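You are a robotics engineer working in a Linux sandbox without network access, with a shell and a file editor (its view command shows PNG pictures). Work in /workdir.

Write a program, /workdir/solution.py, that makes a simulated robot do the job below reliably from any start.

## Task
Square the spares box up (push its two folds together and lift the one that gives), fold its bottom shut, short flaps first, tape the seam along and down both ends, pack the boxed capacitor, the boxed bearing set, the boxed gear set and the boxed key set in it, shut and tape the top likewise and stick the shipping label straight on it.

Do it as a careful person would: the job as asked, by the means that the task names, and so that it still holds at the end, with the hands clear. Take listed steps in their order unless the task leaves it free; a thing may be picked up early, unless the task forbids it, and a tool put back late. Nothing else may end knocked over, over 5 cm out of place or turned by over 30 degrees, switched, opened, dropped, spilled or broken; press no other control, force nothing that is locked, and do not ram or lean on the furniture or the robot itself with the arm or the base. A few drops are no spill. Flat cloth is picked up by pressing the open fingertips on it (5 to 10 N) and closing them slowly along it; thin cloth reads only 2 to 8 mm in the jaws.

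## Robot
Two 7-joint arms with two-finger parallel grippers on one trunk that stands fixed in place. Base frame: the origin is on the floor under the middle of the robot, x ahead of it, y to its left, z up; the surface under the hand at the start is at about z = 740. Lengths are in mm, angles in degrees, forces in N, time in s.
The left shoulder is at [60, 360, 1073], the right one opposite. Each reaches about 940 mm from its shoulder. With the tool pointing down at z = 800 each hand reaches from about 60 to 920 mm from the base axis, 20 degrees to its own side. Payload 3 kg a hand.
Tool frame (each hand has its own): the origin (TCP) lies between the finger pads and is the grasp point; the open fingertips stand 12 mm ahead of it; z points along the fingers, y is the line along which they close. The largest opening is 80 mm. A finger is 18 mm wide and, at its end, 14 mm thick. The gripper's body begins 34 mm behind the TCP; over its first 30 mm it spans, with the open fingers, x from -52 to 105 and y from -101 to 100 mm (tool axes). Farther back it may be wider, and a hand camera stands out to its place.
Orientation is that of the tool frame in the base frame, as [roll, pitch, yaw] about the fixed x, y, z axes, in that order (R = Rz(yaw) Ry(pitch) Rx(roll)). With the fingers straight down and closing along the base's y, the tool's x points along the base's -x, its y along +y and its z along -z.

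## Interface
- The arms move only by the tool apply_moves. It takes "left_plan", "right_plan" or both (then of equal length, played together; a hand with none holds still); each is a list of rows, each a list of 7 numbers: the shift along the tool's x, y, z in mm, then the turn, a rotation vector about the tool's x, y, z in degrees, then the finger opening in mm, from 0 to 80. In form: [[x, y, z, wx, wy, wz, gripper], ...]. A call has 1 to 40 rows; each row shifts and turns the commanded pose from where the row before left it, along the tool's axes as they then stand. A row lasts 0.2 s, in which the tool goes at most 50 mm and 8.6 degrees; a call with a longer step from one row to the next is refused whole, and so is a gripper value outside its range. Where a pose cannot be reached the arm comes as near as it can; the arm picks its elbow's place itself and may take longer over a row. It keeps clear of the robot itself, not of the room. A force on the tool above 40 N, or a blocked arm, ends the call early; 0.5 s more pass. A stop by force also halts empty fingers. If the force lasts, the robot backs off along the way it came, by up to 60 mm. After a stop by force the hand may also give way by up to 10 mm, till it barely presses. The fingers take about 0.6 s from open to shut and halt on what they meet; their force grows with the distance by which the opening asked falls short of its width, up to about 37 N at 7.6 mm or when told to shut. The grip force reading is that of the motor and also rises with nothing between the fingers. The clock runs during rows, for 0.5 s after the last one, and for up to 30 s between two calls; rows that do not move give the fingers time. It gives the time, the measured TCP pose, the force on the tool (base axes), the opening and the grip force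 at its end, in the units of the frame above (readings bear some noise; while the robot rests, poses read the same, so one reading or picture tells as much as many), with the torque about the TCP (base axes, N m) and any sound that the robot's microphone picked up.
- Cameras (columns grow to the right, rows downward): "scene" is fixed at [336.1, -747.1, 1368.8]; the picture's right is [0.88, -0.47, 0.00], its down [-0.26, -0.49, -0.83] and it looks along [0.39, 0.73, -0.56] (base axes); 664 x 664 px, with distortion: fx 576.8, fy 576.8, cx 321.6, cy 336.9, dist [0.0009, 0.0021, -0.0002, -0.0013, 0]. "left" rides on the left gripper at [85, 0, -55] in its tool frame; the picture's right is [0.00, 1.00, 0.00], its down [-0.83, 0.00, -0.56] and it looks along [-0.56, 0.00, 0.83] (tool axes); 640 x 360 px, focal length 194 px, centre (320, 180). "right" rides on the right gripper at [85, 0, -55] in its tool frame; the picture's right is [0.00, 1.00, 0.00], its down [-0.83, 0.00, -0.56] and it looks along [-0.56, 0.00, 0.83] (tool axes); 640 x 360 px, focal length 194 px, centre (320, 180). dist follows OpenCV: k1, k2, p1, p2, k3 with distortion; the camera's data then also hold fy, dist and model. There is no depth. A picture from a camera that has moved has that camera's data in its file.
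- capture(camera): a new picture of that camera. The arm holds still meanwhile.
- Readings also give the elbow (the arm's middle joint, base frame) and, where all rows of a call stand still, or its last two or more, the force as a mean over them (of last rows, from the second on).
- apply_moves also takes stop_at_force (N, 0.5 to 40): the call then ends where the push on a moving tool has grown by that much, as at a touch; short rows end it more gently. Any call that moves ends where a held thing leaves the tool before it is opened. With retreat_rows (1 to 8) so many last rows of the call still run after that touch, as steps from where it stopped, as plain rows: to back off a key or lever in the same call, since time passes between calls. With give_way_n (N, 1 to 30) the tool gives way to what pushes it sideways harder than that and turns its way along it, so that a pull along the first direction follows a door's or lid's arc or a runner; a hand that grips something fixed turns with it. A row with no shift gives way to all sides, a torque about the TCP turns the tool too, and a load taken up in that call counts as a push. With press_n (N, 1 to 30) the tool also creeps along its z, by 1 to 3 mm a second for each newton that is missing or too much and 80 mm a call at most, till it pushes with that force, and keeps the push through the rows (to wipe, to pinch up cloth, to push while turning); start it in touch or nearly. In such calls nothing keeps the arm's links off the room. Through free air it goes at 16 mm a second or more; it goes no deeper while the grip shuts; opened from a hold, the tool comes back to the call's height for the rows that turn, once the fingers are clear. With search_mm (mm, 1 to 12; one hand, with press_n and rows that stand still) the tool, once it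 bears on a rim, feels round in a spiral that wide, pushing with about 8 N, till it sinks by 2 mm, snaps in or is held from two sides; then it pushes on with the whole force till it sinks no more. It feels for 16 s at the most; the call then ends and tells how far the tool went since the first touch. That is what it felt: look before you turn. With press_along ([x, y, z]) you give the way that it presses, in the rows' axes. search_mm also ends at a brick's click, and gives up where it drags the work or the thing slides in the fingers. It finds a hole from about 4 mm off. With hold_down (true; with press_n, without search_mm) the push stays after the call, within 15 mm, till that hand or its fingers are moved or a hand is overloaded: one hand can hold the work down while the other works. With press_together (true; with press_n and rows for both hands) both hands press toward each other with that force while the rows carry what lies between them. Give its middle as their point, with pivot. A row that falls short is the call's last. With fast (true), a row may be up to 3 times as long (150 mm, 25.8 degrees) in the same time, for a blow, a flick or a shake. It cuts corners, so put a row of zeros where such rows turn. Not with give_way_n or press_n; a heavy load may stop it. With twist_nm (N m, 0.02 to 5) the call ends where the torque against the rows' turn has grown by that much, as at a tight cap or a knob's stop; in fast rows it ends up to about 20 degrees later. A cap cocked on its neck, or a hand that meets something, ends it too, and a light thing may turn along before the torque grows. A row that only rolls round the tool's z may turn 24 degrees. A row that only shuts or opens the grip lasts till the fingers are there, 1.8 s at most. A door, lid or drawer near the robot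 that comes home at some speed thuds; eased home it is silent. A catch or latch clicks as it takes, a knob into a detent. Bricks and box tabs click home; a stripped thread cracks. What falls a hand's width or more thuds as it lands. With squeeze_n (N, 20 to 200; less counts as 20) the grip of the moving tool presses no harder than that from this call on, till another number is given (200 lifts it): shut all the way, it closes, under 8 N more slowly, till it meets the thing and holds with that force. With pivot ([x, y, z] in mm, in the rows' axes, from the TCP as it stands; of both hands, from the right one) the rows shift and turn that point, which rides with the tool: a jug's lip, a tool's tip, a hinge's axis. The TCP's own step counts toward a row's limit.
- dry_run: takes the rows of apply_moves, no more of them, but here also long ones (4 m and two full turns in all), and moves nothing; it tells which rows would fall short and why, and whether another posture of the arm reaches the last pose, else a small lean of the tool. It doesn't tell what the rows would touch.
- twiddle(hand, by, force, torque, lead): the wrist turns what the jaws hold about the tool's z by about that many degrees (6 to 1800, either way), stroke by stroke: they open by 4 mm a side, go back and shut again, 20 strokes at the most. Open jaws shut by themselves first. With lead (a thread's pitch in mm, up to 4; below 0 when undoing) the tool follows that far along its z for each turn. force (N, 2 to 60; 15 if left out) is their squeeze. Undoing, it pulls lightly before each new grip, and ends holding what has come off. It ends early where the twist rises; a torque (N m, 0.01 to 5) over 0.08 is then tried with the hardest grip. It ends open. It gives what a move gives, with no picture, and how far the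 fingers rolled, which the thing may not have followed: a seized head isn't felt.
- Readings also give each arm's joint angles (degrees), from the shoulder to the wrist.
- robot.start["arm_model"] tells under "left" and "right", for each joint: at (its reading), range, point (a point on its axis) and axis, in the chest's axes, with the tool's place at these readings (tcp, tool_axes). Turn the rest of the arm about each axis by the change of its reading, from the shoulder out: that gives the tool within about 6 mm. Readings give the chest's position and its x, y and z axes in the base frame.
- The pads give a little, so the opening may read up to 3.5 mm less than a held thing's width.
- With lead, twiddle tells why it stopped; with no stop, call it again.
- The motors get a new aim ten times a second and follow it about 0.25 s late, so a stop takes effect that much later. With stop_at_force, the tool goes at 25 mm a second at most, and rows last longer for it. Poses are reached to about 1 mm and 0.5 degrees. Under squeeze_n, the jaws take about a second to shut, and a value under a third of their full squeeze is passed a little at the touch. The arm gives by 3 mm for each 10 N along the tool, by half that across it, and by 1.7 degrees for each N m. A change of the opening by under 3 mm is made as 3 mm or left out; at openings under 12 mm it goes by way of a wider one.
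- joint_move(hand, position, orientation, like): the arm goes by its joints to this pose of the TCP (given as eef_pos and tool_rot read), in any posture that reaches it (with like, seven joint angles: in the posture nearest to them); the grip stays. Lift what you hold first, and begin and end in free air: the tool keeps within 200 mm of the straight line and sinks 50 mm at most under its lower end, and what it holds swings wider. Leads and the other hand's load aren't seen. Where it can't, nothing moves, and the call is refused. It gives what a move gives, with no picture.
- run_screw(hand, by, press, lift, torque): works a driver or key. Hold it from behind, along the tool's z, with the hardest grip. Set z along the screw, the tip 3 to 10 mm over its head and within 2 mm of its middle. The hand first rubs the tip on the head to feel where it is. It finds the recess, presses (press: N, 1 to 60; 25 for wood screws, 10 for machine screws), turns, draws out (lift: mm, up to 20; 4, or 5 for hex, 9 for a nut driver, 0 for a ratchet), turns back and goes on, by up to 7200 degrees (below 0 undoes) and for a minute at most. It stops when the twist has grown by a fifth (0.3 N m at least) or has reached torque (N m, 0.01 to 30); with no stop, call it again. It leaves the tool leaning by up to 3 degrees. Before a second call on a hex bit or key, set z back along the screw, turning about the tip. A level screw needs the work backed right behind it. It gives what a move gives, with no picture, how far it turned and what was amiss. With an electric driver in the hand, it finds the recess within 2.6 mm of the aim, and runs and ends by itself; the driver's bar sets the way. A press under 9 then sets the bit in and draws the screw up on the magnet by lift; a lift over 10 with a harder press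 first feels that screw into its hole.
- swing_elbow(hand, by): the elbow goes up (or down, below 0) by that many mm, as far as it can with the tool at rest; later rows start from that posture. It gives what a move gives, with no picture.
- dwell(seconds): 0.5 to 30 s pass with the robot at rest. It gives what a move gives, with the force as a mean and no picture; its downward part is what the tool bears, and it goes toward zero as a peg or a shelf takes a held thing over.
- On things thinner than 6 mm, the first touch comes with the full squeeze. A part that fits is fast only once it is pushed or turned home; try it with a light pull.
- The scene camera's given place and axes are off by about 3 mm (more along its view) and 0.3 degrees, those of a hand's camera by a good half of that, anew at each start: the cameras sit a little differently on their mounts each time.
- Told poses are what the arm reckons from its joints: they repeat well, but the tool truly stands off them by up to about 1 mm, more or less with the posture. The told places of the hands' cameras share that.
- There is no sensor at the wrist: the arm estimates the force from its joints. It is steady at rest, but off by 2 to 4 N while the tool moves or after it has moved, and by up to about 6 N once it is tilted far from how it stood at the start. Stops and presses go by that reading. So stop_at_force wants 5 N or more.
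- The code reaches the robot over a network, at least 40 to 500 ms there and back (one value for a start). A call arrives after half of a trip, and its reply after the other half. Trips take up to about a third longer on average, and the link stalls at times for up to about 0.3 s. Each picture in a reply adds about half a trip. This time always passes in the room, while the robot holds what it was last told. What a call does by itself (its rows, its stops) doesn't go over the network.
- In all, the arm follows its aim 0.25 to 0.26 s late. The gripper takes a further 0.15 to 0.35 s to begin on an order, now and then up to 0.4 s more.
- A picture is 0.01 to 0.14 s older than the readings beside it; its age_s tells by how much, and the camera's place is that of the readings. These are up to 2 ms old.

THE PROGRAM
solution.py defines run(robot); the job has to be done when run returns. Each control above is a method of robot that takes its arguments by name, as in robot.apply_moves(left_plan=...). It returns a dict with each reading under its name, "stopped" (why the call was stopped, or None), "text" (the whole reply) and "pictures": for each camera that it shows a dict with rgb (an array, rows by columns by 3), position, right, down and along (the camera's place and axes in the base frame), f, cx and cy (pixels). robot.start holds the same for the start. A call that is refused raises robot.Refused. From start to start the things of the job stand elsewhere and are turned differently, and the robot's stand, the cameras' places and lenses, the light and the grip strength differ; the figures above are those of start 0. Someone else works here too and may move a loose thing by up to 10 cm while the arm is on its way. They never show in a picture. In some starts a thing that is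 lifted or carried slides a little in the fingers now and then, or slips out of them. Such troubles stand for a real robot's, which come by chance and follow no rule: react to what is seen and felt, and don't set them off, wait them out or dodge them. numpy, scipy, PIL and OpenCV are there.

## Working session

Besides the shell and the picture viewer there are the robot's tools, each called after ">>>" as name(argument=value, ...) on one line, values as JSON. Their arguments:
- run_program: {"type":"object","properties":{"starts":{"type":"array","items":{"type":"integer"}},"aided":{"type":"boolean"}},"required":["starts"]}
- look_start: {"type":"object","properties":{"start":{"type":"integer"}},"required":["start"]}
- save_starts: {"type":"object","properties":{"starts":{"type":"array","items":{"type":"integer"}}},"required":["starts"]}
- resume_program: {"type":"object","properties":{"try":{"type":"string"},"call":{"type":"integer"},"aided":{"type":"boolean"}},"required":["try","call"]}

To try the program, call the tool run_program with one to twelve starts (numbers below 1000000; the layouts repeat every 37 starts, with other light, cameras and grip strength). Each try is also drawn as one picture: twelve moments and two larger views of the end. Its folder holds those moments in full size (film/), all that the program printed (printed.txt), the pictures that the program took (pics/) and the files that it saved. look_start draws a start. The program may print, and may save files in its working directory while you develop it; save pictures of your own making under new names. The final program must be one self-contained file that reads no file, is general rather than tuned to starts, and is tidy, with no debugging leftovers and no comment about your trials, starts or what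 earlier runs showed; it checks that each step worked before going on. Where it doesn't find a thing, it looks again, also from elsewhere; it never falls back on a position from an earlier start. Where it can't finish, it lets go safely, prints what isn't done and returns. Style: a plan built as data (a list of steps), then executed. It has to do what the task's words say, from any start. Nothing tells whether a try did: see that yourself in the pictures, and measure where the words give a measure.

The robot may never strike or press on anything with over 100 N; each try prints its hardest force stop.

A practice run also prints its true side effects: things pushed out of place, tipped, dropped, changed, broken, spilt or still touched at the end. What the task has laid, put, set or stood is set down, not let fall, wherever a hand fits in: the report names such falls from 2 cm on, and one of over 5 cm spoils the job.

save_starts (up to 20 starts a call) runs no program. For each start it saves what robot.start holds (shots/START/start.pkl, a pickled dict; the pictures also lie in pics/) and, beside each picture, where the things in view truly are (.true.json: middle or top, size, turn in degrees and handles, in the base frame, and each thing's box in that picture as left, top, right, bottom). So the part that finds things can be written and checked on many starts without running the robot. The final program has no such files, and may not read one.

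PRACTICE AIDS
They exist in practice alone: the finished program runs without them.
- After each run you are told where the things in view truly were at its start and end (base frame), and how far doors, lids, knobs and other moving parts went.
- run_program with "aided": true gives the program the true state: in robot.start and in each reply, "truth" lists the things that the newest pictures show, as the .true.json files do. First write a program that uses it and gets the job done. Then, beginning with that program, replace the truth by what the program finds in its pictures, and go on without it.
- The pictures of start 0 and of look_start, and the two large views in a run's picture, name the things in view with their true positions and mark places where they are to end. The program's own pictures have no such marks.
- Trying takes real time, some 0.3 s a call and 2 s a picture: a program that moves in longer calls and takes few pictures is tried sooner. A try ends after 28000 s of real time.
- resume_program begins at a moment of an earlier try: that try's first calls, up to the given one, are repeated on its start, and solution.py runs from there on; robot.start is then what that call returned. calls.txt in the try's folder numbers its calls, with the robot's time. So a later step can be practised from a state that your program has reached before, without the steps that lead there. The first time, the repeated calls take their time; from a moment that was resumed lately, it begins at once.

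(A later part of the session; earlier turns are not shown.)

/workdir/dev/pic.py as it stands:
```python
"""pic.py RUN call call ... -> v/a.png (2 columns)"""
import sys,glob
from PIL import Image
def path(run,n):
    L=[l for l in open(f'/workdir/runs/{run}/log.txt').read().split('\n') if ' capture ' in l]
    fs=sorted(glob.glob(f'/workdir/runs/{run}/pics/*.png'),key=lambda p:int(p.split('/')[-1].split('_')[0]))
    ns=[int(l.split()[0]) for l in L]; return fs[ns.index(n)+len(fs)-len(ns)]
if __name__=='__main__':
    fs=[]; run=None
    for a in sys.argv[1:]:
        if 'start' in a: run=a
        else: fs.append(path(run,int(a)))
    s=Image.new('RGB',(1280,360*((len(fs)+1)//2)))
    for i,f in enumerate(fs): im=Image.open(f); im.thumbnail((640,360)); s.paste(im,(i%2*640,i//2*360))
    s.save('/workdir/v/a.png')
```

```bash
cd /workdir && cat src/75_tape.py src/80_pack.py
```

```text
# ---------------------------------------------------------------------------- taping

def gun_grip(gun, lift=0.0, ahead=0.0, opening=None):
    return gun.at(GUN_GRIP[0] + ahead, GUN_GRIP[1], GUN_MID - 2 + lift), tool(-Z, -gun.u), opening


def resting_place(bench, gun):
    """Where the gun goes after use: where it lay, or just beside that if the hand needs the room for the label."""
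    feeder = bench.places[FEEDER.name]
    along, across, _ = feeder.local(gun.at(*GUN_HUB))
    shift = np.clip(across + 95, 0, bench.gun_leeway) * (along > -280)
    bench.gun_leeway -= shift
    return Frame(*(gun.at() - shift * feeder.v)[:2], gun.yaw)


def take_gun(bench):
    """Grip the handle right behind the roll, where the gun's weight twists it least."""
    gun = bench.see(GUN, "right", lambda gun: [gun_grip(gun, 130, 20, 80), gun_grip(gun)])
    bench.gun_home = bench.gun_home or resting_place(bench, gun)
    bench.arms.go("right", gun_grip(gun, 55, -8, 56), step=25)
    bench.take("right", GUN.name, [gun_grip(gun, 0, -8), gun_grip(gun, 0, 1)],
               Load(GUN_HANDLE_WIDTH, gun_grip(bench.gun_home)), 200)


def handle_pixels(arms):
    """How wide the held gun's handle looks; it grows as the handle rises toward the camera."""
    red = arms.look("right").red()[170] > 0.5
    return max(1, sum(np.minimum.accumulate(half).sum() for half in (red[320:], red[319::-1])))


def match_gun(views, near):
    """Place, tumble and quality of the gun that fits some views best, near a point."""
    starts = [Frame(*near[:2], yaw) for yaw in (0, 90, 180, 270)]
    evidence = [(view, view.red()) for view in views]
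    place, quality = best(fit(evidence, GUN_RED, start, (130, 130), 45, 9) for start in starts)
    if quality > 0.55:
        return refine(evidence, lambda: GUN_RED, place)[0].moved(*GUN_HUB), ON_ITS_SIDE, quality
    evidence, found = [(view, view.gun()) for view in views], []
    tumbles = [Tumble(roll, pitch, 3) for roll, pitch in product((0, 90, 180, -90), (-10, 15, 45))]
    guesses = [(tumble, *fit(evidence, tumble.shape, start.moved(60), (110, 110), 45, 14))
               for tumble, start in product(tumbles, starts)]
    for tumble, place, _ in sorted(guesses, key=lambda guess: -guess[-1])[:6]:
        place, angles, quality = refine(evidence, lambda *angles: Tumble(*angles).shape, place, astuple(tumble), 7)
        tumble = Tumble(*angles)
        found.append((place, tumble, quality * fit(evidence, tumble.shape, place, (0, 0), 0, 2)[1]))
    return best(found)


def find_fallen_gun(bench):
    """Search the table for the gun's red, and look at that from two sides."""
    def reds(view):
        return [blob for blob in blobs(view, view.red(), 50, 900)
                if -30 < blob[0] - bench.edge < 700 and -680 < blob[1] < 200 and not bench.box.holds(blob, 200, 130)]

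    for x, y in LOOKOUTS:
        for blob in reds(bench.views_from(x, y, 410)["right"])[:1]:
            views = bench.views_of(Frame(*blob[:2], 0), 350)
            place, tumble, quality = match_gun(views, (reds(views[1]) + [blob])[0])
            if quality > 0.25:
                bench.arms.park("left")
                return place, tumble
    raise Trouble("the tape gun is not to be seen")


def drag_gun(bench, place, tumble, cramped):
    """Press the fallen gun's roll with shut fingers and draw it homeward; also off the box, if it is cramped by that."""
    arms, away = bench.arms, unit(place.at() - bench.box.at())
    roll, inward = place.place(tumble.place(np.vstack(GUN_ROLL))), unit((SHOULDER["right"] - place.at()) * (1, 1, 0))
    top = roll[roll[:, 2] > roll[:, 2].max() - 4]
    middle, rim = top.mean(axis=0), top[np.argmax(top @ inward)]
    press, _ = bench.easiest("right", [(tips_at(middle, leaning(away, 15), away), 0),
                                       (tips_at((middle + 2 * rim) / 3, leaning(inward, 45), -inward), 3)])
    arms.travel({"right": reachable("right", shifted(press, 40 * Z, 0))})
    arms.go("right", shifted(press, 20 * Z), shifted(press, -20 * Z), step=4, stop_at_force=10)
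    way = unit(cramped * away + unit(bench.gun_home.at() - place.at()))
    arms.go("right", shifted(arms.aim["right"], -2 * Z), shifted(arms.aim["right"], 120 * way - 2 * Z), step=8)
    arms.go("right", shifted(arms.aim["right"], 40 * Z), step=15)


def right_gun(bench, place, tumble):
    """Take the fallen gun by its handle and set it down at its place, a quarter turn nearer to its proper side."""
    nose, left, _ = (turn(Z, place.yaw) @ tumble.axes).T
    handle = place.place(tumble.place((-62 if left[2] > 0.5 else -42, GUN_GRIP[1], GUN_MID)))
    inward, options = unit((SHOULDER["right"] - handle) * (1, 1, 0)), []
    for lean in (0, 15, 30):
        fingers = leaning(inward, lean)
        options.append(((handle, tool(fingers - nose * (fingers @ nose), -nose), None), lean / 3))
    grip, clearance = bench.easiest("right", options)
    if clearance < -5 or span("right", grip[0], grip[1][:, 2]) > FAR + 15:
        return drag_gun(bench, place, tumble, clearance < -5)
    quarter = round(np.degrees(np.arctan2(-grip[1][:, 2] @ left, -grip[1][:, 2] @ np.cross(nose, left))) / 90) % 4
    tilt, height = ((0, GUN_MID), (-38, 52), (78, 94), (38, 80))[quarter]
    home = bench.gun_home
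    lay = home.at(-45, GUN_GRIP[1], height), turn(home.u, tilt) @ tool(-Z, -home.u), None
    bench.arms.travel({"right": backed(grip, 70, 64)})
    bench.take("right", GUN.name, [grip], Load((GUN_HANDLE_WIDTH, GUN_HANDLE_HEIGHT)[quarter % 2], lay), 200)
    bench.arms.go("right", reachable("right", shifted(grip, 120 * Z)), step=15)
    bench.carry_back("right")


def return_gun(bench):
    """If the gun has left the hand on its way, fetch it and lay it on its side again."""
    for _ in range(8):
        if not bench.gun_home:
            return
        place, tumble = find_fallen_gun(bench)
        gun = place.moved(-GUN_HUB[0], -GUN_HUB[1]).facing(bench.gun_home.yaw, 360)
        if tumble == ON_ITS_SIDE and gun.distance(bench.gun_home) < 30 and abs(gun.yaw - bench.gun_home.yaw) < 15:
            bench.places[GUN.name], bench.gun_home = gun, None
        else:
            right_gun(bench, place, tumble)
    if bench.gun_home:
        raise Trouble("the tape gun does not come to lie on its side")


def is_gun_back(bench):
    return bench.gun_home is None


class Strip:
    """One strip of tape: up the far end, along the seam and down the near end of the box.

    The right hand leads the gun's roller a little into the card, and the arm's give makes the pressure.
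    The left hand holds the long flaps shut. A weak grip holds the gun flatter at the near end, where the push
    would else twist it out of the jaws.
    """

    END, TOP = HALF_LONG + CARD + ROLLER, LONG_HINGE + CARD + ROLLER
    STEEP, SHALLOW = 100, 36
    LEVER = np.array([GUN_GRIP[0] - GUN_ROLLER[0], GUN_ROLLER[1] - GUN_GRIP[1], 0.0])

    def __init__(self, bench):
        self.arms, self.box, self.mid = bench.arms, bench.box.facing(0), bench.mid
        self.aside = self.box.at(60, -300, CLEAR), tool(self.box.v, -self.box.u), None
        self.lead, self.droop, self.flat = np.zeros(3), 0.0, self.SHALLOW - 16 * bench.weakness
        self.unloaded, self.started = None, False

    def roller(self, along, up, pitch):
        axes = tool(self.box.v, Z * sin(pitch) - self.box.u * cos(pitch))
        return self.box.at(along, 0, self.mid + up) + self.lead - axes @ self.LEVER, axes @ turn(Y, -self.droop), None

    def roll(self, *places, **options):
        self.arms.go("right", *[self.roller(*place) for place in places], **options)

    def hover(self, *places):
        """Move free of the card, and note what the arm feels there."""
        self.roll(*places, step=6, rest=2)
        self.unloaded = self.arms.force("right")

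    def lay(self, places, normal, push, give):
        """Roll through places, leading the roller so deep that it pushes with a force (give is in mm per N).

        Where the handle begins to prise the jaws apart, the roller pushes as hard as the grip allows.
        Tape is heard to come off the roll at every second place at least; where it is not, the push is raised.
        """
        arms, felt, silent = self.arms, 0.0, 1
        for place in places:
            silent += 1
            for _ in range(7 if felt < push / 2 else 2 if silent < 2 else 4):
                width = arms.width("right")
                self.roll(place, step=6, rest=3)
                if arms.heard("rip"):
                    self.started, silent = True, 0
                felt, prised = (arms.force("right") - self.unloaded) @ normal, arms.width("right") > width + 0.25
                firm = prised or felt > 0.78 * push
                push += 0.8 * (silent > 1 and firm and not prised)
                self.lead -= normal * np.clip((push - felt) * give, -4, 4)
                if firm and silent < 2:
                    break
            if (felt < 1.5 and not prised) or abs(self.lead @ normal) > 28:
                raise Trouble("the roller does not bear on the box")

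    def astride(self, up, across=0.0, opening=None):
        return tips_at(self.box.at(-60, across, self.mid + LID + up), leaning(-self.box.u, 10), -self.box.u, opening)

    def beside(self, up, along=20.0, across=57.0):
        return tips_at(self.box.at(along, across, self.mid + LID + up), leaning(self.box.v, 33), self.box.v, 70)

    def shut_flaps(self):
        self.arms.travel({"left": self.astride(110, opening=78), "right": parked("right")})
        self.arms.go("left", self.astride(28), step=15)
        self.arms.go("left", self.astride(14, opening=60), step=5)
        self.arms.go("left", self.astride(-3), step=3)

    def bring_gun(self):
        """Take the gun to the far end, and make up for what its nose has sunk in the jaws by then."""
        arms = self.arms
        level = handle_pixels(arms)
        arms.go("right", shifted(arms.aim["right"], 150 * Z), step=15)
        arms.go("right", self.aside, self.roller(150, 105, self.STEEP - 8), spin=6, step=30)
        self.droop = CAMERA_ELEVATION * (1 - level / handle_pixels(arms))
        if abs(self.droop) > 24:
            raise Trouble("the tape gun has turned in the hand")
        self.roll((150, 105, self.STEEP - 8), (143, 25, self.STEEP), spin=6, step=30)

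    def far_end(self):
        self.hover((self.END + 10, 9, self.STEEP))
        self.lay([(self.END, up, self.STEEP) for up in steps(9, 46, 13)], self.box.u, 5.3, 1.0)
        self.hover((self.END + 4, 56, self.STEEP), (self.END + 4, self.TOP + 7, self.STEEP),
                   (HALF_LONG + 3, self.TOP + 7, self.STEEP))
        if not self.started:
            raise Trouble("the tape does not take")

    def seam(self):
        def places(*alongs):
            return [(along, self.TOP, np.interp(along, [-95, 60], [self.SHALLOW, self.STEEP])) for along in alongs]

        self.lay(places(HALF_LONG + 3, 90, 65), Z, 8, 0.35)
        self.arms.go("left", self.astride(30), self.astride(40, 120), self.beside(40, 0, 100), self.beside(15), step=25)
        self.arms.go("left", self.beside(-3), step=4, rest=2)
        self.lead = Z * self.lead[2]
        self.lay(places(*steps(45, -106, 20)), Z, 7, 0.4)

    def near_end(self):
        self.roll((-106, self.TOP + 8, self.SHALLOW), (-self.END - 12, self.TOP + 8, self.SHALLOW), step=6)
        self.lead += 4 * Z
        self.hover((-self.END - 12, self.TOP, self.flat), (-self.END - 12, 45, self.flat))
        self.lay([(-self.END, up, self.flat) for up in steps(45, 13, 12)], -self.box.u, 5.3, 1.0)

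    def cut(self):
        """Draw the gun away and tip it, so that the tape parts on its blade."""
        self.roll((-self.END - 12, 13, self.flat), step=5)
        self.lead *= 0
        self.roll((-150, 25, 45), (-155, 70, 48), step=20)

    def withdraw(self):
        arms = self.arms
        position, axes, _ = arms.aim["right"]
        low = self.mid + 140 - self.box.local(position + axes @ self.LEVER)[2]
        arms.go("right", shifted(arms.aim["right"], max(0, low) * Z), step=25)
        arms.go("left", shifted(arms.aim["left"], 45 * Z), self.beside(120, 0, 200), step=30)
        arms.go("right", self.aside, spin=6, step=35)


def tape_seam(bench):
    if bench.gun_home:
        return_gun(bench)
        bench.see_box()
    settle_box(bench)
    strip = Strip(bench)
    strip.shut_flaps()
    take_gun(bench)
    try:
        for stage in (strip.bring_gun, strip.far_end, strip.seam, strip.near_end, strip.cut):
            stage()
    finally:
        strip.withdraw()
    bench.put_back("right")
    bench.places[GUN.name], bench.gun_home = bench.gun_home, None


def is_taped(bench):
    """Tape shows on both sides of the seam, all along it and well down both ends."""
    arms, lid = bench.arms, bench.mid + LID
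    bench.see_box(short=(90,), right=(55, 90), left=(55, 90))
    box = bench.box.facing(0)
    for hand, other in (HANDS, HANDS[::-1]):
        end = -SIDE[hand] * (HALF_LONG + CARD)
        arms.park(other)
        view, = arms.peer({hand: (box.at(1.3 * end, SIDE[hand] * 15, lid + 115), tool(-Z, end * box.u), 80)})
        line = [(along, lid) for along in steps(0, 0.95 * end, 10)] + [(end, lid - down) for down in steps(10, 40, 5)]
        warmth = view.read(view.warmth, box.place([
            [(along, across, up) for across in (-10, 10, -48, 48)] for along, up in line]))
        if not np.nanmin(warmth[:, :2].mean(axis=1)) > np.nanmedian(warmth[:, 2:]) + 0.22:
            return False
    arms.park(hand)
    return True


# ---------------------------------------------------------------------------- packing

def open_wide(bench, stray=None):
    """Slide the box near the parts, clear of a stray one, and bend its long flaps outward, out of the hand's way."""
    slide_box(bench, bench.packing_spot(stray), spreads=(62, 38))


def is_wide_open(bench):
    form = bench.see_box(right=(-35, 0), left=(-35, 0))
    return max(form.right, form.left) < -14


def crowding(bench, grip):
    """By how much the open fingers at a waypoint come too near to the neighbouring parts."""
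    position, axes, opening = grip
    return max(0.0, 12 - bench.room([position + side * (opening / 2 + 7) * axes[:, 1] for side in (-1, 1)]))


def part_grip(bench, carton, place, deep):
    """The waypoint that holds a carton by its upper edges near one end, or deep, and its clearance from the box."""
    (length, width, height), inward = carton.size, unit((SHOULDER["left"] - place.at()) * (1, 1, 0))
    end = length / 2 - 10
    holds = [(place.u, end, width + 24, 0)]
    if deep:
        holds = [(place.u, 0, width + 34, 0), (place.u, end, width + 24, 8), (place.v, 0, length + 24, 6)]
    options = []
    for (heading, ahead, opening, cost), side, lean in product(holds, (1, -1), (0, 7, 14, 21)):
        axes = turn(np.cross(Z, inward), lean) @ tool(leaning(-side * heading, 5), side * heading)
        tips = place.at(up=carton.foot + (max(7, height - 25) if deep else height - 10)) + side * heading * ahead
        grip = tips_at(tips, axes[:, 2], axes[:, 0], min(80, opening))
        options.append((grip, cost + lean / 3 + angle_between(bench.arms.aim["left"][1], axes) / 30 + 3 * crowding(bench, grip)))
    return bench.easiest("left", options)


def reach_part(bench, part, deep):
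    """Find a part and bring the open hand over it. If the box is in the way, it is first slid aside.

    Returns the carton, its place and the waypoint of the grip.
    """
    arms = bench.arms

    def stance(carton, place):
        if part_grip(bench, carton, place, deep)[1] < -8 and bench.packing_spot(place).distance(bench.box) > 20:
            open_wide(bench, place)
            is_wide_open(bench)
            arms.park("right")
        return shifted(part_grip(bench, carton, place, deep)[0], (135 if deep else 120) * Z, 80)

    carton, place = bench.see_part(part, stance)
    grip, _ = part_grip(bench, carton, place, deep)
    if angle_between(arms.aim["left"][1], grip[1]) > 40:
        arms.travel({"left": shifted(grip, 120 * Z)})
    arms.go("left", shifted(grip, (45 if deep else 35) * Z, grip[2]), step=25)
    return carton, place, shifted(grip)


def fetch_part(bench, part):
    """A part that could not be packed may lie askew or hemmed in: take it deep and set it down flat on the board."""
    arms, board = bench.arms, bench.places[TRAY.name]
    carton, place, grip = reach_part(bench, part, deep=True)
    slot = max(board.place(rectangle(100, 110, BOARD_SIZE[2])),
               key=lambda slot: min(bench.room([slot]), 70) - 0.1 * np.linalg.norm(slot - SHOULDER["left"]))
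    way = slot - place.at(up=carton.foot)
    arms.go("left", grip, step=3, stop_at_force=7)
    arms.grip(["left"], 0, squeeze_n=20)
    if arms.width("left") < 20:
        raise Trouble(f"the hand missed the {part.name}")
    grip, home = arms.aim["left"], shifted(arms.aim["left"], way)
    bench.loads["left"] = Load(arms.width("left") + 1, home)
    free = all(bench.clearance("left", shifted(grip, share * way + 55 * Z), arms.joints("left")) > -8
               for share in steps(0.2, 1, 0.2))
    lift = (55 if free else 220) * Z
    arms.go("left", shifted(grip, lift), shifted(home, lift), shifted(home, 15 * Z), step=12)
    arms.go("left", shifted(home, -15 * Z), step=3, stop_at_force=7)
    bench.release("left", 20)
    arms.go("left", shifted(arms.aim["left"], 70 * Z), step=20)


def take_part(bench, part):
    arms, again = bench.arms, part in bench.handled
    if again:
        fetch_part(bench, part)
    carton, _, grip = reach_part(bench, part, deep=False)
    bench.handled.add(part)
    if crowding(bench, arms.aim["left"]) > 3 and not again:
        raise Trouble(f"the {part.name} is hemmed in")
    bench.take("left", part.name, [grip], Load(carton.size[1], grip), 20)
    arms.go("left", shifted(grip, 60 * Z), step=15)


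def lower_part(bench, part):
    """Go down the middle of the box, tip the hand toward the part's quarter and set the part down there."""
    arms, box = bench.arms, bench.box.facing(PACKING_YAW)
    camera = -part.across * box.v

    def slot(up, tipped=0.0, across=8.0):
        axes = turn(box.v, -part.along * 14 * tipped) @ tool(leaning(-camera, 5), camera)
        return box.at(part.along * 17 * tipped, part.across * across, up), axes, None

    way_in = [slot(225), slot(120), slot(105, 0.5), slot(90, 1), slot(75, 1, 13)]
    arms.travel({"left": way_in[0]})
    if not bench.holds("left"):
        raise Trouble(f"the {part.name} has left the hand")
    if arms.go("left", *way_in[1:], step=5, spin=2, stop_at_force=9):
        raise Trouble("the hand met the box on its way in")
    for _ in range(2):
        if arms.aim["left"][0][2] > TABLE + 62:
            arms.go("left", slot(62, 1, 16), slot(51, 1, 16), step=2, stop_at_force=5)
    bench.release("left", 9)
    bench.stowed.add(part)
    arms.go("left", *way_in[:0:-1], step=6)
    arms.go("left", way_in[0], step=20)


def pack(bench, part):
    bench.arms.park("right")
    take_part(bench, part)
    bench.watch_box("right")
    lower_part(bench, part)


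def is_packed(bench, part):
    """The part is no longer outside, and its colour shows on the box's floor, seen through its opening."""
    bench.see_box()
    levels = np.array([[30], [bench.mid + LID]])
    rays = [view.points(view.pixels(blob), levels)
            for view in bench.views for blob in blobs(view, view.tinted(part.colour), 30, 100)]
    return part in bench.stowed and any(bench.box.holds(ray, 2 * HALF_LONG, 2 * HALF_WIDE + 10) for ray in rays)
```

```bash
cd /workdir && cat src/85_label.py src/90_plan.py; cat dev/build.sh; cat dev/mock.py; cat /tmp/e.py
```

```text
# ---------------------------------------------------------------------------- labelling

def label_grip(frame, along, across, up, pitch, opening=None):
    """The waypoint of the right hand, pointing along a frame and down, with its jaws one above the other."""
    return frame.at(along, across, up), tool(frame.u * cos(pitch) - Z * sin(pitch), -frame.v), opening


def laying(bench):
    """Stages of the right hand's way: to above the lid, down to it, off the label and away."""
    box, lid = bench.box.facing(0), bench.mid + LID + 2
    stages = ([(-20, 170, 70), (-7, 150, 42), (-7, 105, 42)],
              [(-7, 88, 42), (-9, 78, 42), (-22, 65, 42), (-32, 50, 45), (-38, 35, 48)],
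              [(-47, 42, 48), (-64, 56, 48)],
              [(-110, 110, 48), (-130, 150, 48)])
    return [[label_grip(box, along, LABEL_ACROSS, lid + up, pitch) for along, up, pitch in stage] for stage in stages]


def take_label(bench):
    """Pinch the end of the label that juts from the feeder, and peel it off upward."""
    arms = bench.arms
    arms.park("left")
    arms.headroom = 255
    bench.loads.clear()

    def pinch_at(label, back, up, opening=None):
        return label_grip(label, 9 - LABEL_LONG / 2 - back, 0, LABEL_HEIGHT + up, 46, opening)

    def path(label):
        return [label_grip(label, -90, 0, LABEL_HEIGHT + 130, 50, 80), pinch_at(label, 40, 130), pinch_at(label, 0, 0),
                pinch_at(label, 30, 180), *sum(laying(bench), [])]

    label = bench.see(FEEDER, "right", path)
    grip = partial(pinch_at, label)
    arms.go("right", grip(40, 130, 36), grip(28, 55), step=25)
    if arms.go("right", grip(24, 27), grip(0, 2), step=5, stop_at_force=8):
        raise Trouble("the hand met something at the feeder")
    for closing in ((0, 4, 22), (-2, 10, 13), (-5, 17, 6), (-6, 21, 0), (-6, 23, 0)):
        with suppress(Loss):
            arms.go("right", grip(*closing), step=3, rest=1)
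    bench.loads["right"] = Load(1)
    arms.go("right", grip(-6, 75), step=5)
    arms.go("right", grip(30, 180), step=12)


def is_label_taken(bench):
    view = bench.arms.look("right")
    _, quality = fit([(view, view.label())], LABEL, bench.places[FEEDER.name], (110, 110), 30, 8)
    return bench.holds("right") and quality < 0.7


def lay_label(bench):
    """Let the label's free end down on the lid, hold it there and draw the fingers off the other end."""
    arms, box, lid = bench.arms, bench.box.facing(0), bench.mid + LID + 2
    above, down, off, away = laying(bench)

    def left(along, up, across=LABEL_ACROSS + 10):
        return tips_at(box.at(along, across, lid + up), leaning(unit(box.u + 3.3 * box.v), 31), box.v, 0)

    arms.go("right", above[0], step=30)
    arms.travel({"left": left(45, 110, 110)})
    arms.go("right", *above, step=25)
    arms.go("right", *down, step=3)
    arms.go("left", left(48, 60, 60), left(43, 20), step=20)
    arms.go("left", left(43, -5), step=3, rest=1)
    bench.release("right", 11)
    arms.go("right", *off, step=2)
    arms.go("right", *away, step=20)
    arms.park("right")
    for along in (0, -43):
        arms.go("left", shifted(arms.aim["left"], 20 * Z), left(along, 15), step=15)
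        arms.go("left", left(along, -5), step=4, rest=1)
    arms.go("left", shifted(arms.aim["left"], 40 * Z), step=10)


def stick_label(bench):
    if bench.holds("right"):
        bench.watch_box("left")
        lay_label(bench)


def is_labelled(bench):
    """The label lies wholly on the lid, and straight."""
    if bench.holds("right"):
        return False
    bench.see_box()
    box, shape = bench.box.facing(0), [rectangle(LABEL_LONG, LABEL_WIDE, bench.mid + LID)]
    evidence = [(view, view.label()) for view in bench.views]
    label, quality = fit(evidence, shape, box, (70, 70), 45)
    label = refine(evidence, lambda: shape, label)[0]
    return quality > 0.5 and abs(label.yaw - box.yaw) < 8 and box.holds(label.place(shape[0]), 232, 162)


# ---------------------------------------------------------------------------- the job

@dataclass(frozen=True)
class Step:
    """Something to do, and the look that tells whether it has been done."""
    name: str
    action: object
    check: object
    arguments: tuple = ()
    tries: int = 3


def shutting(end):
    return [
        Step(f"fold the short {end} flaps", fold_short_flaps, are_short_flaps_in),
        Step("turn the box lengthwise", turn_box, is_turned, (True,)),
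        Step(f"fold the first long {end} flap", fold_right_flap, is_right_flap_in),
        Step(f"fold the second long {end} flap", fold_left_flap, is_left_flap_in),
        Step(f"tape the {end}", tape_seam, is_taped),
        Step("put the tape gun back", return_gun, is_gun_back),
    ]


PLAN = [
    Step("find the things", survey, is_surveyed),
    Step("push the box open", open_box, is_open),
    Step("stand it bottom up", stand_box, is_standing),
    Step("square it", square_box, is_square),
    *shutting("bottom"),
    Step("turn it over", turn_over, is_upright),
    Step("open it wide", open_wide, is_wide_open),
    *[Step(f"pack the {part.name}", pack, is_packed, (part,), 5) for part in PARTS],
    Step("turn the box crosswise", turn_box, is_turned, (False,)),
    *shutting("top"),
    Step("peel the label off", take_label, is_label_taken),
    Step("stick the label on", stick_label, is_labelled),
]


def get_clear(bench):
    """Draw the hands back after trouble. What they carry is put back; the label stays in the hand."""
    arms = bench.arms
    bench.loads = {hand: load for hand, load in bench.loads.items() if bench.holds(hand)}
    empty = [hand for hand in HANDS if hand not in bench.loads and arms.is_low(hand)]
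    for hand in empty:
        arms.grip([hand], max(44, arms.width(hand)), squeeze_n=200)
    for hand in HANDS:
        with suppress(Refusal):
            if hand in empty:
                arms.go(hand, backed(arms.aim[hand], 30), step=15)
            arms.rise([hand])
    for hand, load in list(bench.loads.items()):
        if load.home:
            bench.carry_back(hand)


def outcome(bench, step, deed):
    """What a deed of a step returns. After trouble the hands are cleared, and it is None."""
    try:
        return bool(deed(bench, *step.arguments))
    except (Trouble, ValueError) as trouble:
        print(f"{step.name}: {trouble}")
    for _ in range(3):
        with suppress(Trouble):
            return get_clear(bench)


def attempt(bench, step):
    """Do a step until its check is passed. A check that meets with trouble is made again."""
    for _ in range(step.tries):
        outcome(bench, step, step.action)
        verdicts = (outcome(bench, step, step.check) for _ in range(3))
        if next((verdict for verdict in verdicts if verdict is not None), False):
            return True
    return False


def run(robot):
    bench = Bench(robot)
    for index, step in enumerate(PLAN):
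        if not attempt(bench, step):
            print("Not done:", "; ".join(left.name for left in PLAN[index:]))
            return
    print("The box is packed, taped and labelled.")
#!/bin/bash
# build.sh final | build.sh dev [stop=99] [tries=3] [resume_run resume_step] [extra.py]
cd /workdir; cat src/*.py > solution.py
if [ "$1" != final ]; then
  cat dev/harness.py >> solution.py
  R=None; [ -n "$4" ] && [ "$4" != - ] && R="('$4',$5)" && python3 -c "
import pickle,glob; d=(glob.glob('/workdir/runs/$4')+glob.glob('/workdir/runs/$4_*'))[0]; print('resume',d.split('/')[-1],'call',pickle.load(open(d+'/state_$5.pkl','rb'))['n'])"
  echo "DEV_STOP=${2:-99}; DEV_TRIES=${3:-3}; DEV_RESUME=$R" >> solution.py
  [ -n "$6" ] && cat $6 >> solution.py
fi
python3 -c "import ast;ast.parse(open('solution.py').read())"; python3 -m pyflakes solution.py 2>/dev/null | head
"""Kinematic dry run of the whole plan on saved layouts: mock.py [starts]"""
import sys; sys.path.insert(0,'/workdir/dev'); from layout import *
exec(''.join(open(f).read() for f in sorted(glob.glob('/workdir/src/*.py'))))
exec('def bench_of'+open('/workdir/dev/layout.py').read().split('def bench_of')[1])
class _R: pass
from collections import defaultdict
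def chain(m,q):
    T=Rotation.from_rotvec(m.axes*(q-m.zero)[:,None],degrees=True).as_matrix(); R,s,P=np.eye(3),np.zeros(3),[]
    for p,o in zip(m.points,T): P.append(R@p+s); s,R=s+R@(p-o@p),R@o
    return P
def ik(m,pos,ax,q):
    for c in range(12):
        tcp,A,J,_=m.forward(q); e=np.r_[(pos-tcp)/300,Rotation.from_matrix(ax@A.T).as_rotvec()]
        I=J.T@np.linalg.inv(J@J.T+1e-4*np.eye(6)); r=-0.1*((2*q-m.low-m.high)/(m.high-m.low))**7*(c<1)
        d=I@e+r-I@J@r; z=np.abs(d).max(); q=np.clip(q+np.degrees(d)*min(1,0.3/(z+1e-9)),m.low,m.high)
        if z<2e-3 and c>=1: break
    tcp,A,J,_=m.forward(q); return q,np.linalg.norm(pos-tcp)+5*angle_between(ax,A)
HS=np.array([(0,y,-z,20) for y in(-82,-45,0,45,82) for z in(54,88)]+[(90,0,-62,17),(55,0,-62,12),(-40,0,-60,15),(0,0,-130,44),(0,0,-170,46),(0,0,-215,48),(0,0,-255,48)],float)
GS=np.array([(-(a-GUN_GRIP[0]),b-GUN_GRIP[1],0,r) for a,b,r in[(-140,-18,14),(-110,-18,14),(-80,-18,14),(36,9,54),(100,-35,25),(142,-52,13)]],float)
def boxdist(S,fr,size,z0,z1):
    L=fr.local(S[:,:3]); d=np.abs(L-(0,0,(z0+z1)/2))-(size[0]/2,size[1]/2,(z1-z0)/2)
    return (np.linalg.norm(np.maximum(d,0),axis=1)+np.minimum(d.max(1),0)-S[:,3]).min()
def gundist(S,g):
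    L=g.local(S[:,:3]); d=np.column_stack([np.linalg.norm(L[:,:2]-(36,9),axis=1)-54,L[:,2]-58])
    return min((np.linalg.norm(np.maximum(d,0),axis=1)+np.minimum(d.max(1),0)-S[:,3]).min(),boxdist(S,g.moved(-85,-18),(135,22),0,44),boxdist(S,g.moved(100,-35),(110,60),0,58))
class Fake:
    class Refused(Exception): pass
    def __init__(s,S):
        s.start=S; s.m={h:ArmModel(S,h) for h in HANDS}; s.q={h:np.array(S[h+'_joint angles'],float) for h in HANDS}
        s.p={h:[np.array(S[h+'_eef_pos'],float),Rotation.from_euler('xyz',S[h+'_tool_rot'],degrees=True).as_matrix(),80] for h in HANDS}; s.rec={}; s.sph={}; s.rows=0; s.swings=[]
    def reply(s):
        r={'stopped':None,'text':''}
        for h in HANDS: r.update({h+'_eef_pos':s.p[h][0],h+'_tool_rot':Rotation.from_matrix(s.p[h][1]).as_euler('xyz',degrees=True),h+'_joint angles':s.q[h],h+'_width':s.p[h][2],h+'_ft_force':np.zeros(3),h+'_gripper_force':float(__import__('os').environ.get('GF',30))})
        return r
    def who(s):
        f=sys._getframe(2); W=[]
        while f:
            n=f.f_code.co_name
            if n in('one','<module>'): break
            if n not in('move','go','both','<lambda>','<dictcomp>','<listcomp>','apply_moves','joint_move','cross','roll','travel_both','hover','_lay','follow'): W.append(n)
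            f=f.f_back
        return '<'.join(W[:2])
    def note(s,k,v,w):
        k=(s.step,k)
        if k not in s.rec or v<s.rec[k][0]: s.rec[k]=(v,w)
    def spheres(s,h):
        p,A,w=s.p[h]; P=chain(s.m[h],s.q[h]); loc=np.vstack([HS,[(0,k*(w/2+7),z,8) for k in(-1,1) for z in(4,-15)]])
        hand=np.column_stack([p+loc[:,:3]@A.T,loc[:,3]]); arm=np.array([[*(P[3]+(P[4]-P[3])*t),55] for t in(0,.2,.4,.6,.8,1)])
        gun=np.column_stack([p+GS[:,:3]@A.T,GS[:,3]]) if h=='right' and s.b.loads.get(h,Load(0)).width==22 else np.zeros((0,4))
        return hand,arm,gun,P
    def check(s,hs,w):
        b=s.b; D=lambda a,c:(np.linalg.norm(a[:,None,:3]-c[None,:,:3],axis=2)-a[:,None,3]-c[None,:,3]).min()
        for h in HANDS:
            if h in hs or h not in s.sph: s.sph[h]=s.spheres(h)
        s.note('arms',D(np.vstack(s.sph['left'][:3]),np.vstack(s.sph['right'][:3])),w)
        for h in hs:
            hand,arm,gun,P=s.sph[h]; S=np.vstack([hand,arm,gun]); q=s.q[h]; m=s.m[h]; W=h[0]+':'+w
            mg=np.minimum(q-m.low,m.high-q); s.note('joint',mg.min(),W+f' q{mg.argmin()+1}')
            s.note('table',(np.vstack([hand[:-4],arm])@(0,0,1,-1)).min()-740,W); s.note('elbow',P[3][2]-1073,W); s.note('stretch',720-np.linalg.norm(P[4]-P[0]),W); s.note('body',min(np.linalg.norm(S[:,:2],axis=1)-S[:,3]),W)
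            if len(gun): s.note('handle',D(gun,arm),W)
            if not any(n in w for n in('take_label',)): s.note('feeder',boxdist(S,b.places['label'].moved(15),(145,120),0,75),W)
            if not any(n in w for n in('take_part','take<')): s.note('board',boxdist(S,b.places['picking board'],(200,220),0,46 if s.i<16 else 12),W)
            if not len(gun) and not any(n in w for n in('take_gun','put_gun_back','put_back')): s.note('gun',gundist(S,b.places['tape gun']),W+(' hand' if gundist(hand,b.places['tape gun'])<gundist(arm,b.places['tape gun']) else ' arm'))
            o=b.edge-335; hgt=S[:,2]-740; ok=hgt-S[:,3]<265
            if ok.any(): s.note('leaflet',((902+o+0.36*hgt-S[:,0])*0.94-S[:,3])[ok].min(),W)
            s.note('shelf',boxdist(S,Frame(1045+o,-795+30+(b.places['label'].y+345+b.places['tape gun'].y+488)/2,0),(400,800),350,510),W)
    def apply_moves(s,left_plan=None,right_plan=None,**k):
        pl={h:p for h,p in zip(HANDS,(left_plan,right_plan)) if p}; w=s.who(); n=len(next(iter(pl.values()))); acc=0; s.rows+=n
        for i in range(n):
            for h,p in pl.items():
                r=np.array(p[i]); P=s.p[h]; P[0]=P[0]+P[1]@r[:3]; P[1]=P[1]@Rotation.from_rotvec(r[3:6],degrees=True).as_matrix(); P[2]=r[6]; acc+=np.linalg.norm(r[:3])+5*np.linalg.norm(r[3:6])
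            if acc>25 or (i==n-1 and acc):
                acc=0
                for h in pl: s.q[h],e=ik(s.m[h],*s.p[h][:2],s.q[h]); s.note('miss',-e,h[0]+':'+w)
                s.check(pl,w)
        return s.reply()
    def joint_move(s,hand,position,orientation,like):
        if s.b.loads.get(hand,Load(0)).width==1: raise s.Refused('label')
        s.swings.append(s.step); s.p[hand][:2]=np.array(position),Rotation.from_euler('xyz',orientation,degrees=True).as_matrix(); s.q[hand],e=ik(s.m[hand],*s.p[hand][:2],np.array(like)); w=s.who(); s.note('miss',-e,hand[0]+':'+w); s.check([hand],w); return s.reply()
    def swing_elbow(s,hand,by):
        m=s.m[hand]
        for _ in range(80):
            q=s.q[hand]; N=np.linalg.svd(m.forward(q)[2])[2][-1]; c=[ik(m,*s.p[hand][:2],q+k*3*N)[0] for k in(-1,1)]; z=[m.forward(x)[3][3][2] for x in c]
            if max(z)<m.forward(q)[3][3][2]+.3: break
            s.q[hand]=c[int(np.argmax(z))]
        return s.reply()
    def dwell(s,seconds): return s.reply()
class _V:
    eye=np.zeros(3); warmth=0
    def __getattr__(s,n): return lambda *a,**k:None
    def read(s,im,p): r=np.zeros(np.shape(p)[:-1]); r[:,:2]=1; return r
Arms.look=lambda s,h:_V()
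fit=lambda ev,shape,guess,*a,**k:(guess,1.0); refine=lambda ev,sh,fr,*a,**k:(fr,(),1.0); slot_side=lambda *a:1; blobs=lambda *a:[]
match=lambda ev,st,form,guess,*a:(guess,st,form,0.9+1e-4*(form.corner+form.short+form.left+form.right)+0.03*(st!=B.stance))
check_pinch=lambda *a:None; Bench.holds=lambda s,h:h in s.loads; Bench.search=lambda s,t:s.views_from(470,-50,410)
FLAT,TRAY,GUN,FEEDER=[replace(t,looks=lambda v:None) for t in(FLAT,TRAY,GUN,FEEDER)]
def _lay(s,places,normal,push,give): s.lead=s.lead-normal*(s.lead@normal+7); s.roll(*places,step=6)
Strip.lay=lambda s,*a:(_lay(s,*a),setattr(s,'started',True)); handle_pixels=lambda a:80
_ow=open_wide
def open_wide(b,stray=None):
    b.arms.robot.note('slide',-1,'slide'); _ow(b,stray); b.form=replace(b.form,left=-35,right=-35)
_pg=part_grip
def part_grip(b,*a):
    r=_pg(b,*a); b.arms.robot.note('clear',r[1],'grip'); return r
def one(s,last=99):
    global B
    T=truth(s); R=Fake(start(s)); b=B=R.b=bench_of(s); b.arms=Arms(R)
    t=T.get('spares box'); 
    if not t: return None
    b.places['flat box']=Frame(*t['centre'][:2],t['yaw']).moved(76.75)
    Bench.find_part=lambda s,v,part,least:(Carton(part.size,12),Frame(*T['boxed '+part.name]['centre'][:2],T['boxed '+part.name]['yaw']))
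    spots={}
    for i,st in enumerate(PLAN[:last]):
        R.step=R.i=i
        st.action(b,*st.arguments); st.check(b,*st.arguments); spots[i]=b.box
        if i==11: b.form=replace(b.form,left=-35,right=-35)
        if i==16: b.form=Form()
    return R,spots
LIM=dict(slide=0,clear=15,table=5,elbow=-40,miss=-3,joint=5,stretch=8,body=90,arms=5,handle=25,feeder=12,board=1,gun=8,leaflet=20,shelf=20)
if __name__=='__main__':
    from multiprocessing import Pool
    def job(s):
        import time; t=time.time(); r=one(s)
        if len(sys.argv)>1: print(s,r[0].swings,r[0].rows,round(time.time()-t))
        return s,r and (r[0].rec,{i:astuple(p) for i,p in r[1].items() if p},r[0].rows)
    ss=[int(a) for a in sys.argv[1:]] or range(37)
    with Pool(2) as p: res=dict(p.map(job,ss,1))
    pickle.dump(res,open('/tmp/mock.pkl','wb')); G=defaultdict(list)
    for s,r in res.items():
        for (i,k),(v,w) in (r[0].items() if r else []):
            if v<LIM[k]: G[(k,12 if 12<=i<=15 else i,w)].append((round(v),s))
    for k in sorted(G):
        L=sorted(set(G[k])); print(*k,f'n{len(L)}',' '.join(f'{v}@{s}' for v,s in L[:6]))
def _sync(bench,n):
    a=bench.arms; a.reply=_ROBOT._r.start; a.aim={h:(*a.pose(h),a.width(h)) for h in HANDS}; _ROBOT.n=n
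    if not getattr(bench,'station',None): bench.station=bench.spot(True)
_ffg=find_fallen_gun
def find_fallen_gun(bench):
    place,tumble=_ffg(bench); t=_T.get('red tape gun',{})
    print(f"  @{_ROBOT.n} est",np.round(astuple(place)),np.round(astuple(tumble)),place.place(tumble.place((-93,-18,29))),'true',t.get('handles'),t.get('yaw'),t.get('tilt'))
    return place,tumble
_first=[1]
def _exp(bench):
    if _first:
        _first.clear(); _sync(bench,436); bench.gun_home=bench.places[GUN.name]
    tape_seam(bench)
PLAN[21]=Step('exp',_exp,is_taped)
```

```bash
cd /workdir && cat dev/ed.py && cat dev/harness.py && cat dev/layout.py && cat dev/ev.sh && cat dev/vw.py
```

```text
def sub(p,a,b,n=None):
    p='/workdir/src/'+p; s=open(p).read(); assert a in s,(p,a); open(p,'w').write(s.replace(a,b))
def cut(p,a,b,new):
    p='/workdir/src/'+p; s=open(p).read(); i=s.index(a); j=s.index(b,i) if b else len(s); open(p,'w').write(s[:i]+new+s[j:])


# ======== DEV HARNESS
import pickle as _pk, glob as _glob, sys as _sys, json as _json
np.set_printoptions(precision=1,suppress=True,linewidth=200)
_T={}
class _Proxy:
    def __init__(s,robot,n,start):
        s._r=robot; s.n=n; s.start=start; s.Refused=robot.Refused; s.t=0; s.log=open('log.txt','w'); s.raw=open('raw.pkl','wb')
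    def __getattr__(s,name):
        f=getattr(s._r,name)
        def call(**kw):
            try: r=f(**kw)
            except s.Refused as e:
                s.log.write(f'REFUSED {name} {e}\n'); s.log.flush(); print('   refused',name,str(e)[:120]); raise
            s.n+=1; s.t=r.get('time',s.t)
            if name=='capture' and s.t!=getattr(s,'__dict__').get('tt'): _T.clear(); s.tt=s.t
            for t in r.get('truth',[]): _T[t['name'].replace('spares box ','')]=t
            who=[]; fr=_sys._getframe(1)
            while fr and len(who)<4:
                if fr.f_code.co_name not in('move','go','both','<lambda>','<dictcomp>','<listcomp>'): who.append(f'{fr.f_code.co_name}:{fr.f_lineno}')
                fr=fr.f_back
            L=f"{s.n} t{s.t} {name} {'<'.join(who[:3])}"
            if name=='capture':
                L+=' '+kw['camera']
                if 'truth' in r: _pk.dump(dict(_T),open(f'truth_{s.n}.pkl','wb'))
            elif 'left_eef_pos' in r:
                L+=''.join(f" | {h[0]} {np.array(r[h+'_eef_pos'])} F{np.array(r[h+'_ft_force'])} w{r[h+'_width']}" for h in HANDS)
            if 'left_eef_pos' in r: _pk.dump((s.n,kw,{k:v for k,v in r.items() if k!='pictures'}),s.raw); s.raw.flush()
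            ex=[l for l in r['text'].split('\n') if l and not l.startswith(('time','left_','right_','chest','left joints','right joints','hardest','stops so far'))] if name!='capture' else []
            if r.get('stopped'): L+=f" STOP {r['stopped']}"
            s.log.write(L+''.join('\n      >> '+l[:300] for l in ex)+'\n'); s.log.flush()
            return r
        return call
def _truth(bench):
    t=_T.get('spares box')
    if not t or bench.box is None: return ''
    g=lambda n:round(_T.get(n,{}).get('now',-99)); a=t['yaw']; cor=_T.get('left wall',{}).get('now',90)
    c=Frame(*t['centre'][:2],a); s=-1 if bench.stance==UPRIGHT else 1
    c=c.moved(76.75*cos(cor),0 if bench.stance==LYING else s*76.75*sin(cor)); e='top' if bench.stance==UPRIGHT else 'bottom'
    return f"e{np.array([bench.box.x-c.x,bench.box.y-c.y,wrap(bench.box.yaw-a,180)])} {np.round(astuple(bench.form)).astype(int)}/{cor} {[g(f'{w} {e} flap') for w in('left','right','front','back')]}".replace('  ',' ').replace(', ',' ')
_fit,_refine=fit,refine
def fit(*a,**k):
    r=_fit(*a,**k); _ROBOT.log.write(f'      fit {np.array(astuple(r[0]))} q{r[1]:.2f}\n'); return r
def refine(*a,**k):
    r=_refine(*a,**k); _ROBOT.log.write(f'      fit refined {np.array(astuple(r[0]))} {r[1]} q{r[2]:.2f}\n'); return r
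def run(robot):
    global _ROBOT
    first=0
    if DEV_RESUME:
        d=(_glob.glob(f'/workdir/runs/{DEV_RESUME[0]}')+_glob.glob(f'/workdir/runs/{DEV_RESUME[0]}_*'))[0]; st=_pk.load(open(f'{d}/state_{DEV_RESUME[1]}.pkl','rb')); first=DEV_RESUME[1]
        _ROBOT=_Proxy(robot,st['n'],st['start']); bench=Bench(_ROBOT); bench.arms.aim=st['aim']; bench.arms.reply=st['reply']
        def back(v): return Load(*v[1:]) if isinstance(v,tuple) and v[:1]==('Load',) else globals()[v[0]](*v[1:]) if isinstance(v,tuple) and v[:1] in(('Frame',),('Form',),('Stance',)) else Frame(*v[1:]) if isinstance(v,tuple) and v[:1]==('F',) else {k:back(x) for k,x in v.items()} if isinstance(v,dict) else v
        bench.__dict__.update(back(st['bench']))
        if 'form' not in st['bench']: bench.stance,bench.form=BOTTOM_UP,Form(90,65)
    else:
        _ROBOT=_Proxy(robot,0,robot.start); bench=Bench(_ROBOT)
    def flat(v): return (type(v).__name__,*astuple(v)) if isinstance(v,(Frame,Form,Stance,Load)) else {k:flat(x) for k,x in v.items()} if isinstance(v,dict) else v
    def save(i): _pk.dump(dict(n=_ROBOT.n,start=dict(_ROBOT.start),aim=bench.arms.aim,reply=dict(bench.arms.reply),bench=flat({k:v for k,v in bench.__dict__.items() if k not in("arms","views")})),open(f'state_{i}.pkl','wb'))
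    for i,step in enumerate(PLAN):
        if i<first: continue
        save(i)
        if i>=DEV_STOP: break
        _ROBOT.log.write(f'== {i} {step.name}\n'); n0=_ROBOT.n
        ok=attempt(bench,replace(step,tries=min(step.tries,DEV_TRIES)))
        L=f'{i}@{n0} {step.name[:14]} t{_ROBOT.t:.0f} '+_truth(bench); open('steps.txt','a').write(L+'\n')
        if not ok: print('FAILED',L); return
    save(len(PLAN)); print('end',L)
import sys; sys.path.insert(0,'/workdir/dev'); from vis import *
exec(''.join(open(f).read() for f in sorted(glob.glob('/workdir/src/[4-8]*.py'))))
def start(s): return pickle.load(open(f'/workdir/shots/{s}/start.pkl','rb'))
def fr(t,by=0): return Frame(*t['centre'][:2],t['yaw']+by)
def views(s):
    S=start(s); return {h:View(S['pictures'][h],hand_grey(S['pictures'][h]),80) for h in HANDS}
class _R: pass
def bench_of(s):
    L=pickle.load(open('/workdir/dev/layouts.pkl','rb'))[s]; r=_R(); r.start=start(s); b=Bench(r); b.edge=L['edge']
    b.places={k:Frame(*v) for k,v in L.items() if k!='edge'}; return b
def raw(run):
    f=open(glob.glob(f'/workdir/runs/{run}' if 'start' in run else f'/workdir/runs/{run}_*')[0]+'/raw.pkl','rb'); R={}
    while True:
        try: n,kw,r=pickle.load(f); R[n]=(kw,r)
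        except EOFError: return R
#!/bin/bash
# ev.sh run: notable events
for d in /workdir/runs/$1*; do echo "--- $(basename $d)"; grep -v "heard: rip$" $d/log.txt | grep "STOP\|REFUSED\|heard\|^==" | grep -v "put_back.*as much as\|lower_part.*as much as" | sed -E 's/apply_moves //; s/ +/ /g; s/\[ /[/g; s/; the commanded pose.*//; s/\| l .* STOP stopped/STOP/' | awk '/^==/{h=$0; next}{if(h){print h; h=""}; print}' | cut -c1-170; done
"""view(run, call) -> View, using the sources"""
import sys,glob,json,pickle; sys.path.insert(0,'/workdir/dev')
import numpy as np
from PIL import Image
from layout import raw,start,truth
from pic import path
exec(''.join(open(f).read() for f in sorted(glob.glob('/workdir/src/*.py'))))
def picture(f):
    j=json.load(open(f[:-4]+'.json')); j['rgb']=np.array(Image.open(f).convert('RGB')); return j
_R={}
def view(run,n):
    f=path(run,n); hand='left' if 'left' in f.split('/')[-1] else 'right'
    if run not in _R: _R[run]=raw(run),pickle.load(open(f'/workdir/runs/{run}/state_0.pkl','rb'))['start']
    R,S=_R[run]; w=R[max(k for k in R if k<=n)][1][hand+'_width']
    return View(picture(f),hand_grey(S['pictures'][hand]),w)
def state(run,i):
    st=pickle.load(open(f'/workdir/runs/{run}/state_{i}.pkl','rb'))
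    def back(v): return Load(*v[1:]) if isinstance(v,tuple) and v[:1]==('Load',) else globals()[v[0]](*v[1:]) if isinstance(v,tuple) and v[:1] in(('Frame',),('Form',),('Stance',)) else {k:back(x) for k,x in v.items()} if isinstance(v,dict) else v
    class R: start=st['start']
    b=Bench(R); b.__dict__.update(back(st['bench'])); b.arms.aim=st['aim']; b.arms.reply=st['reply']; return b
```

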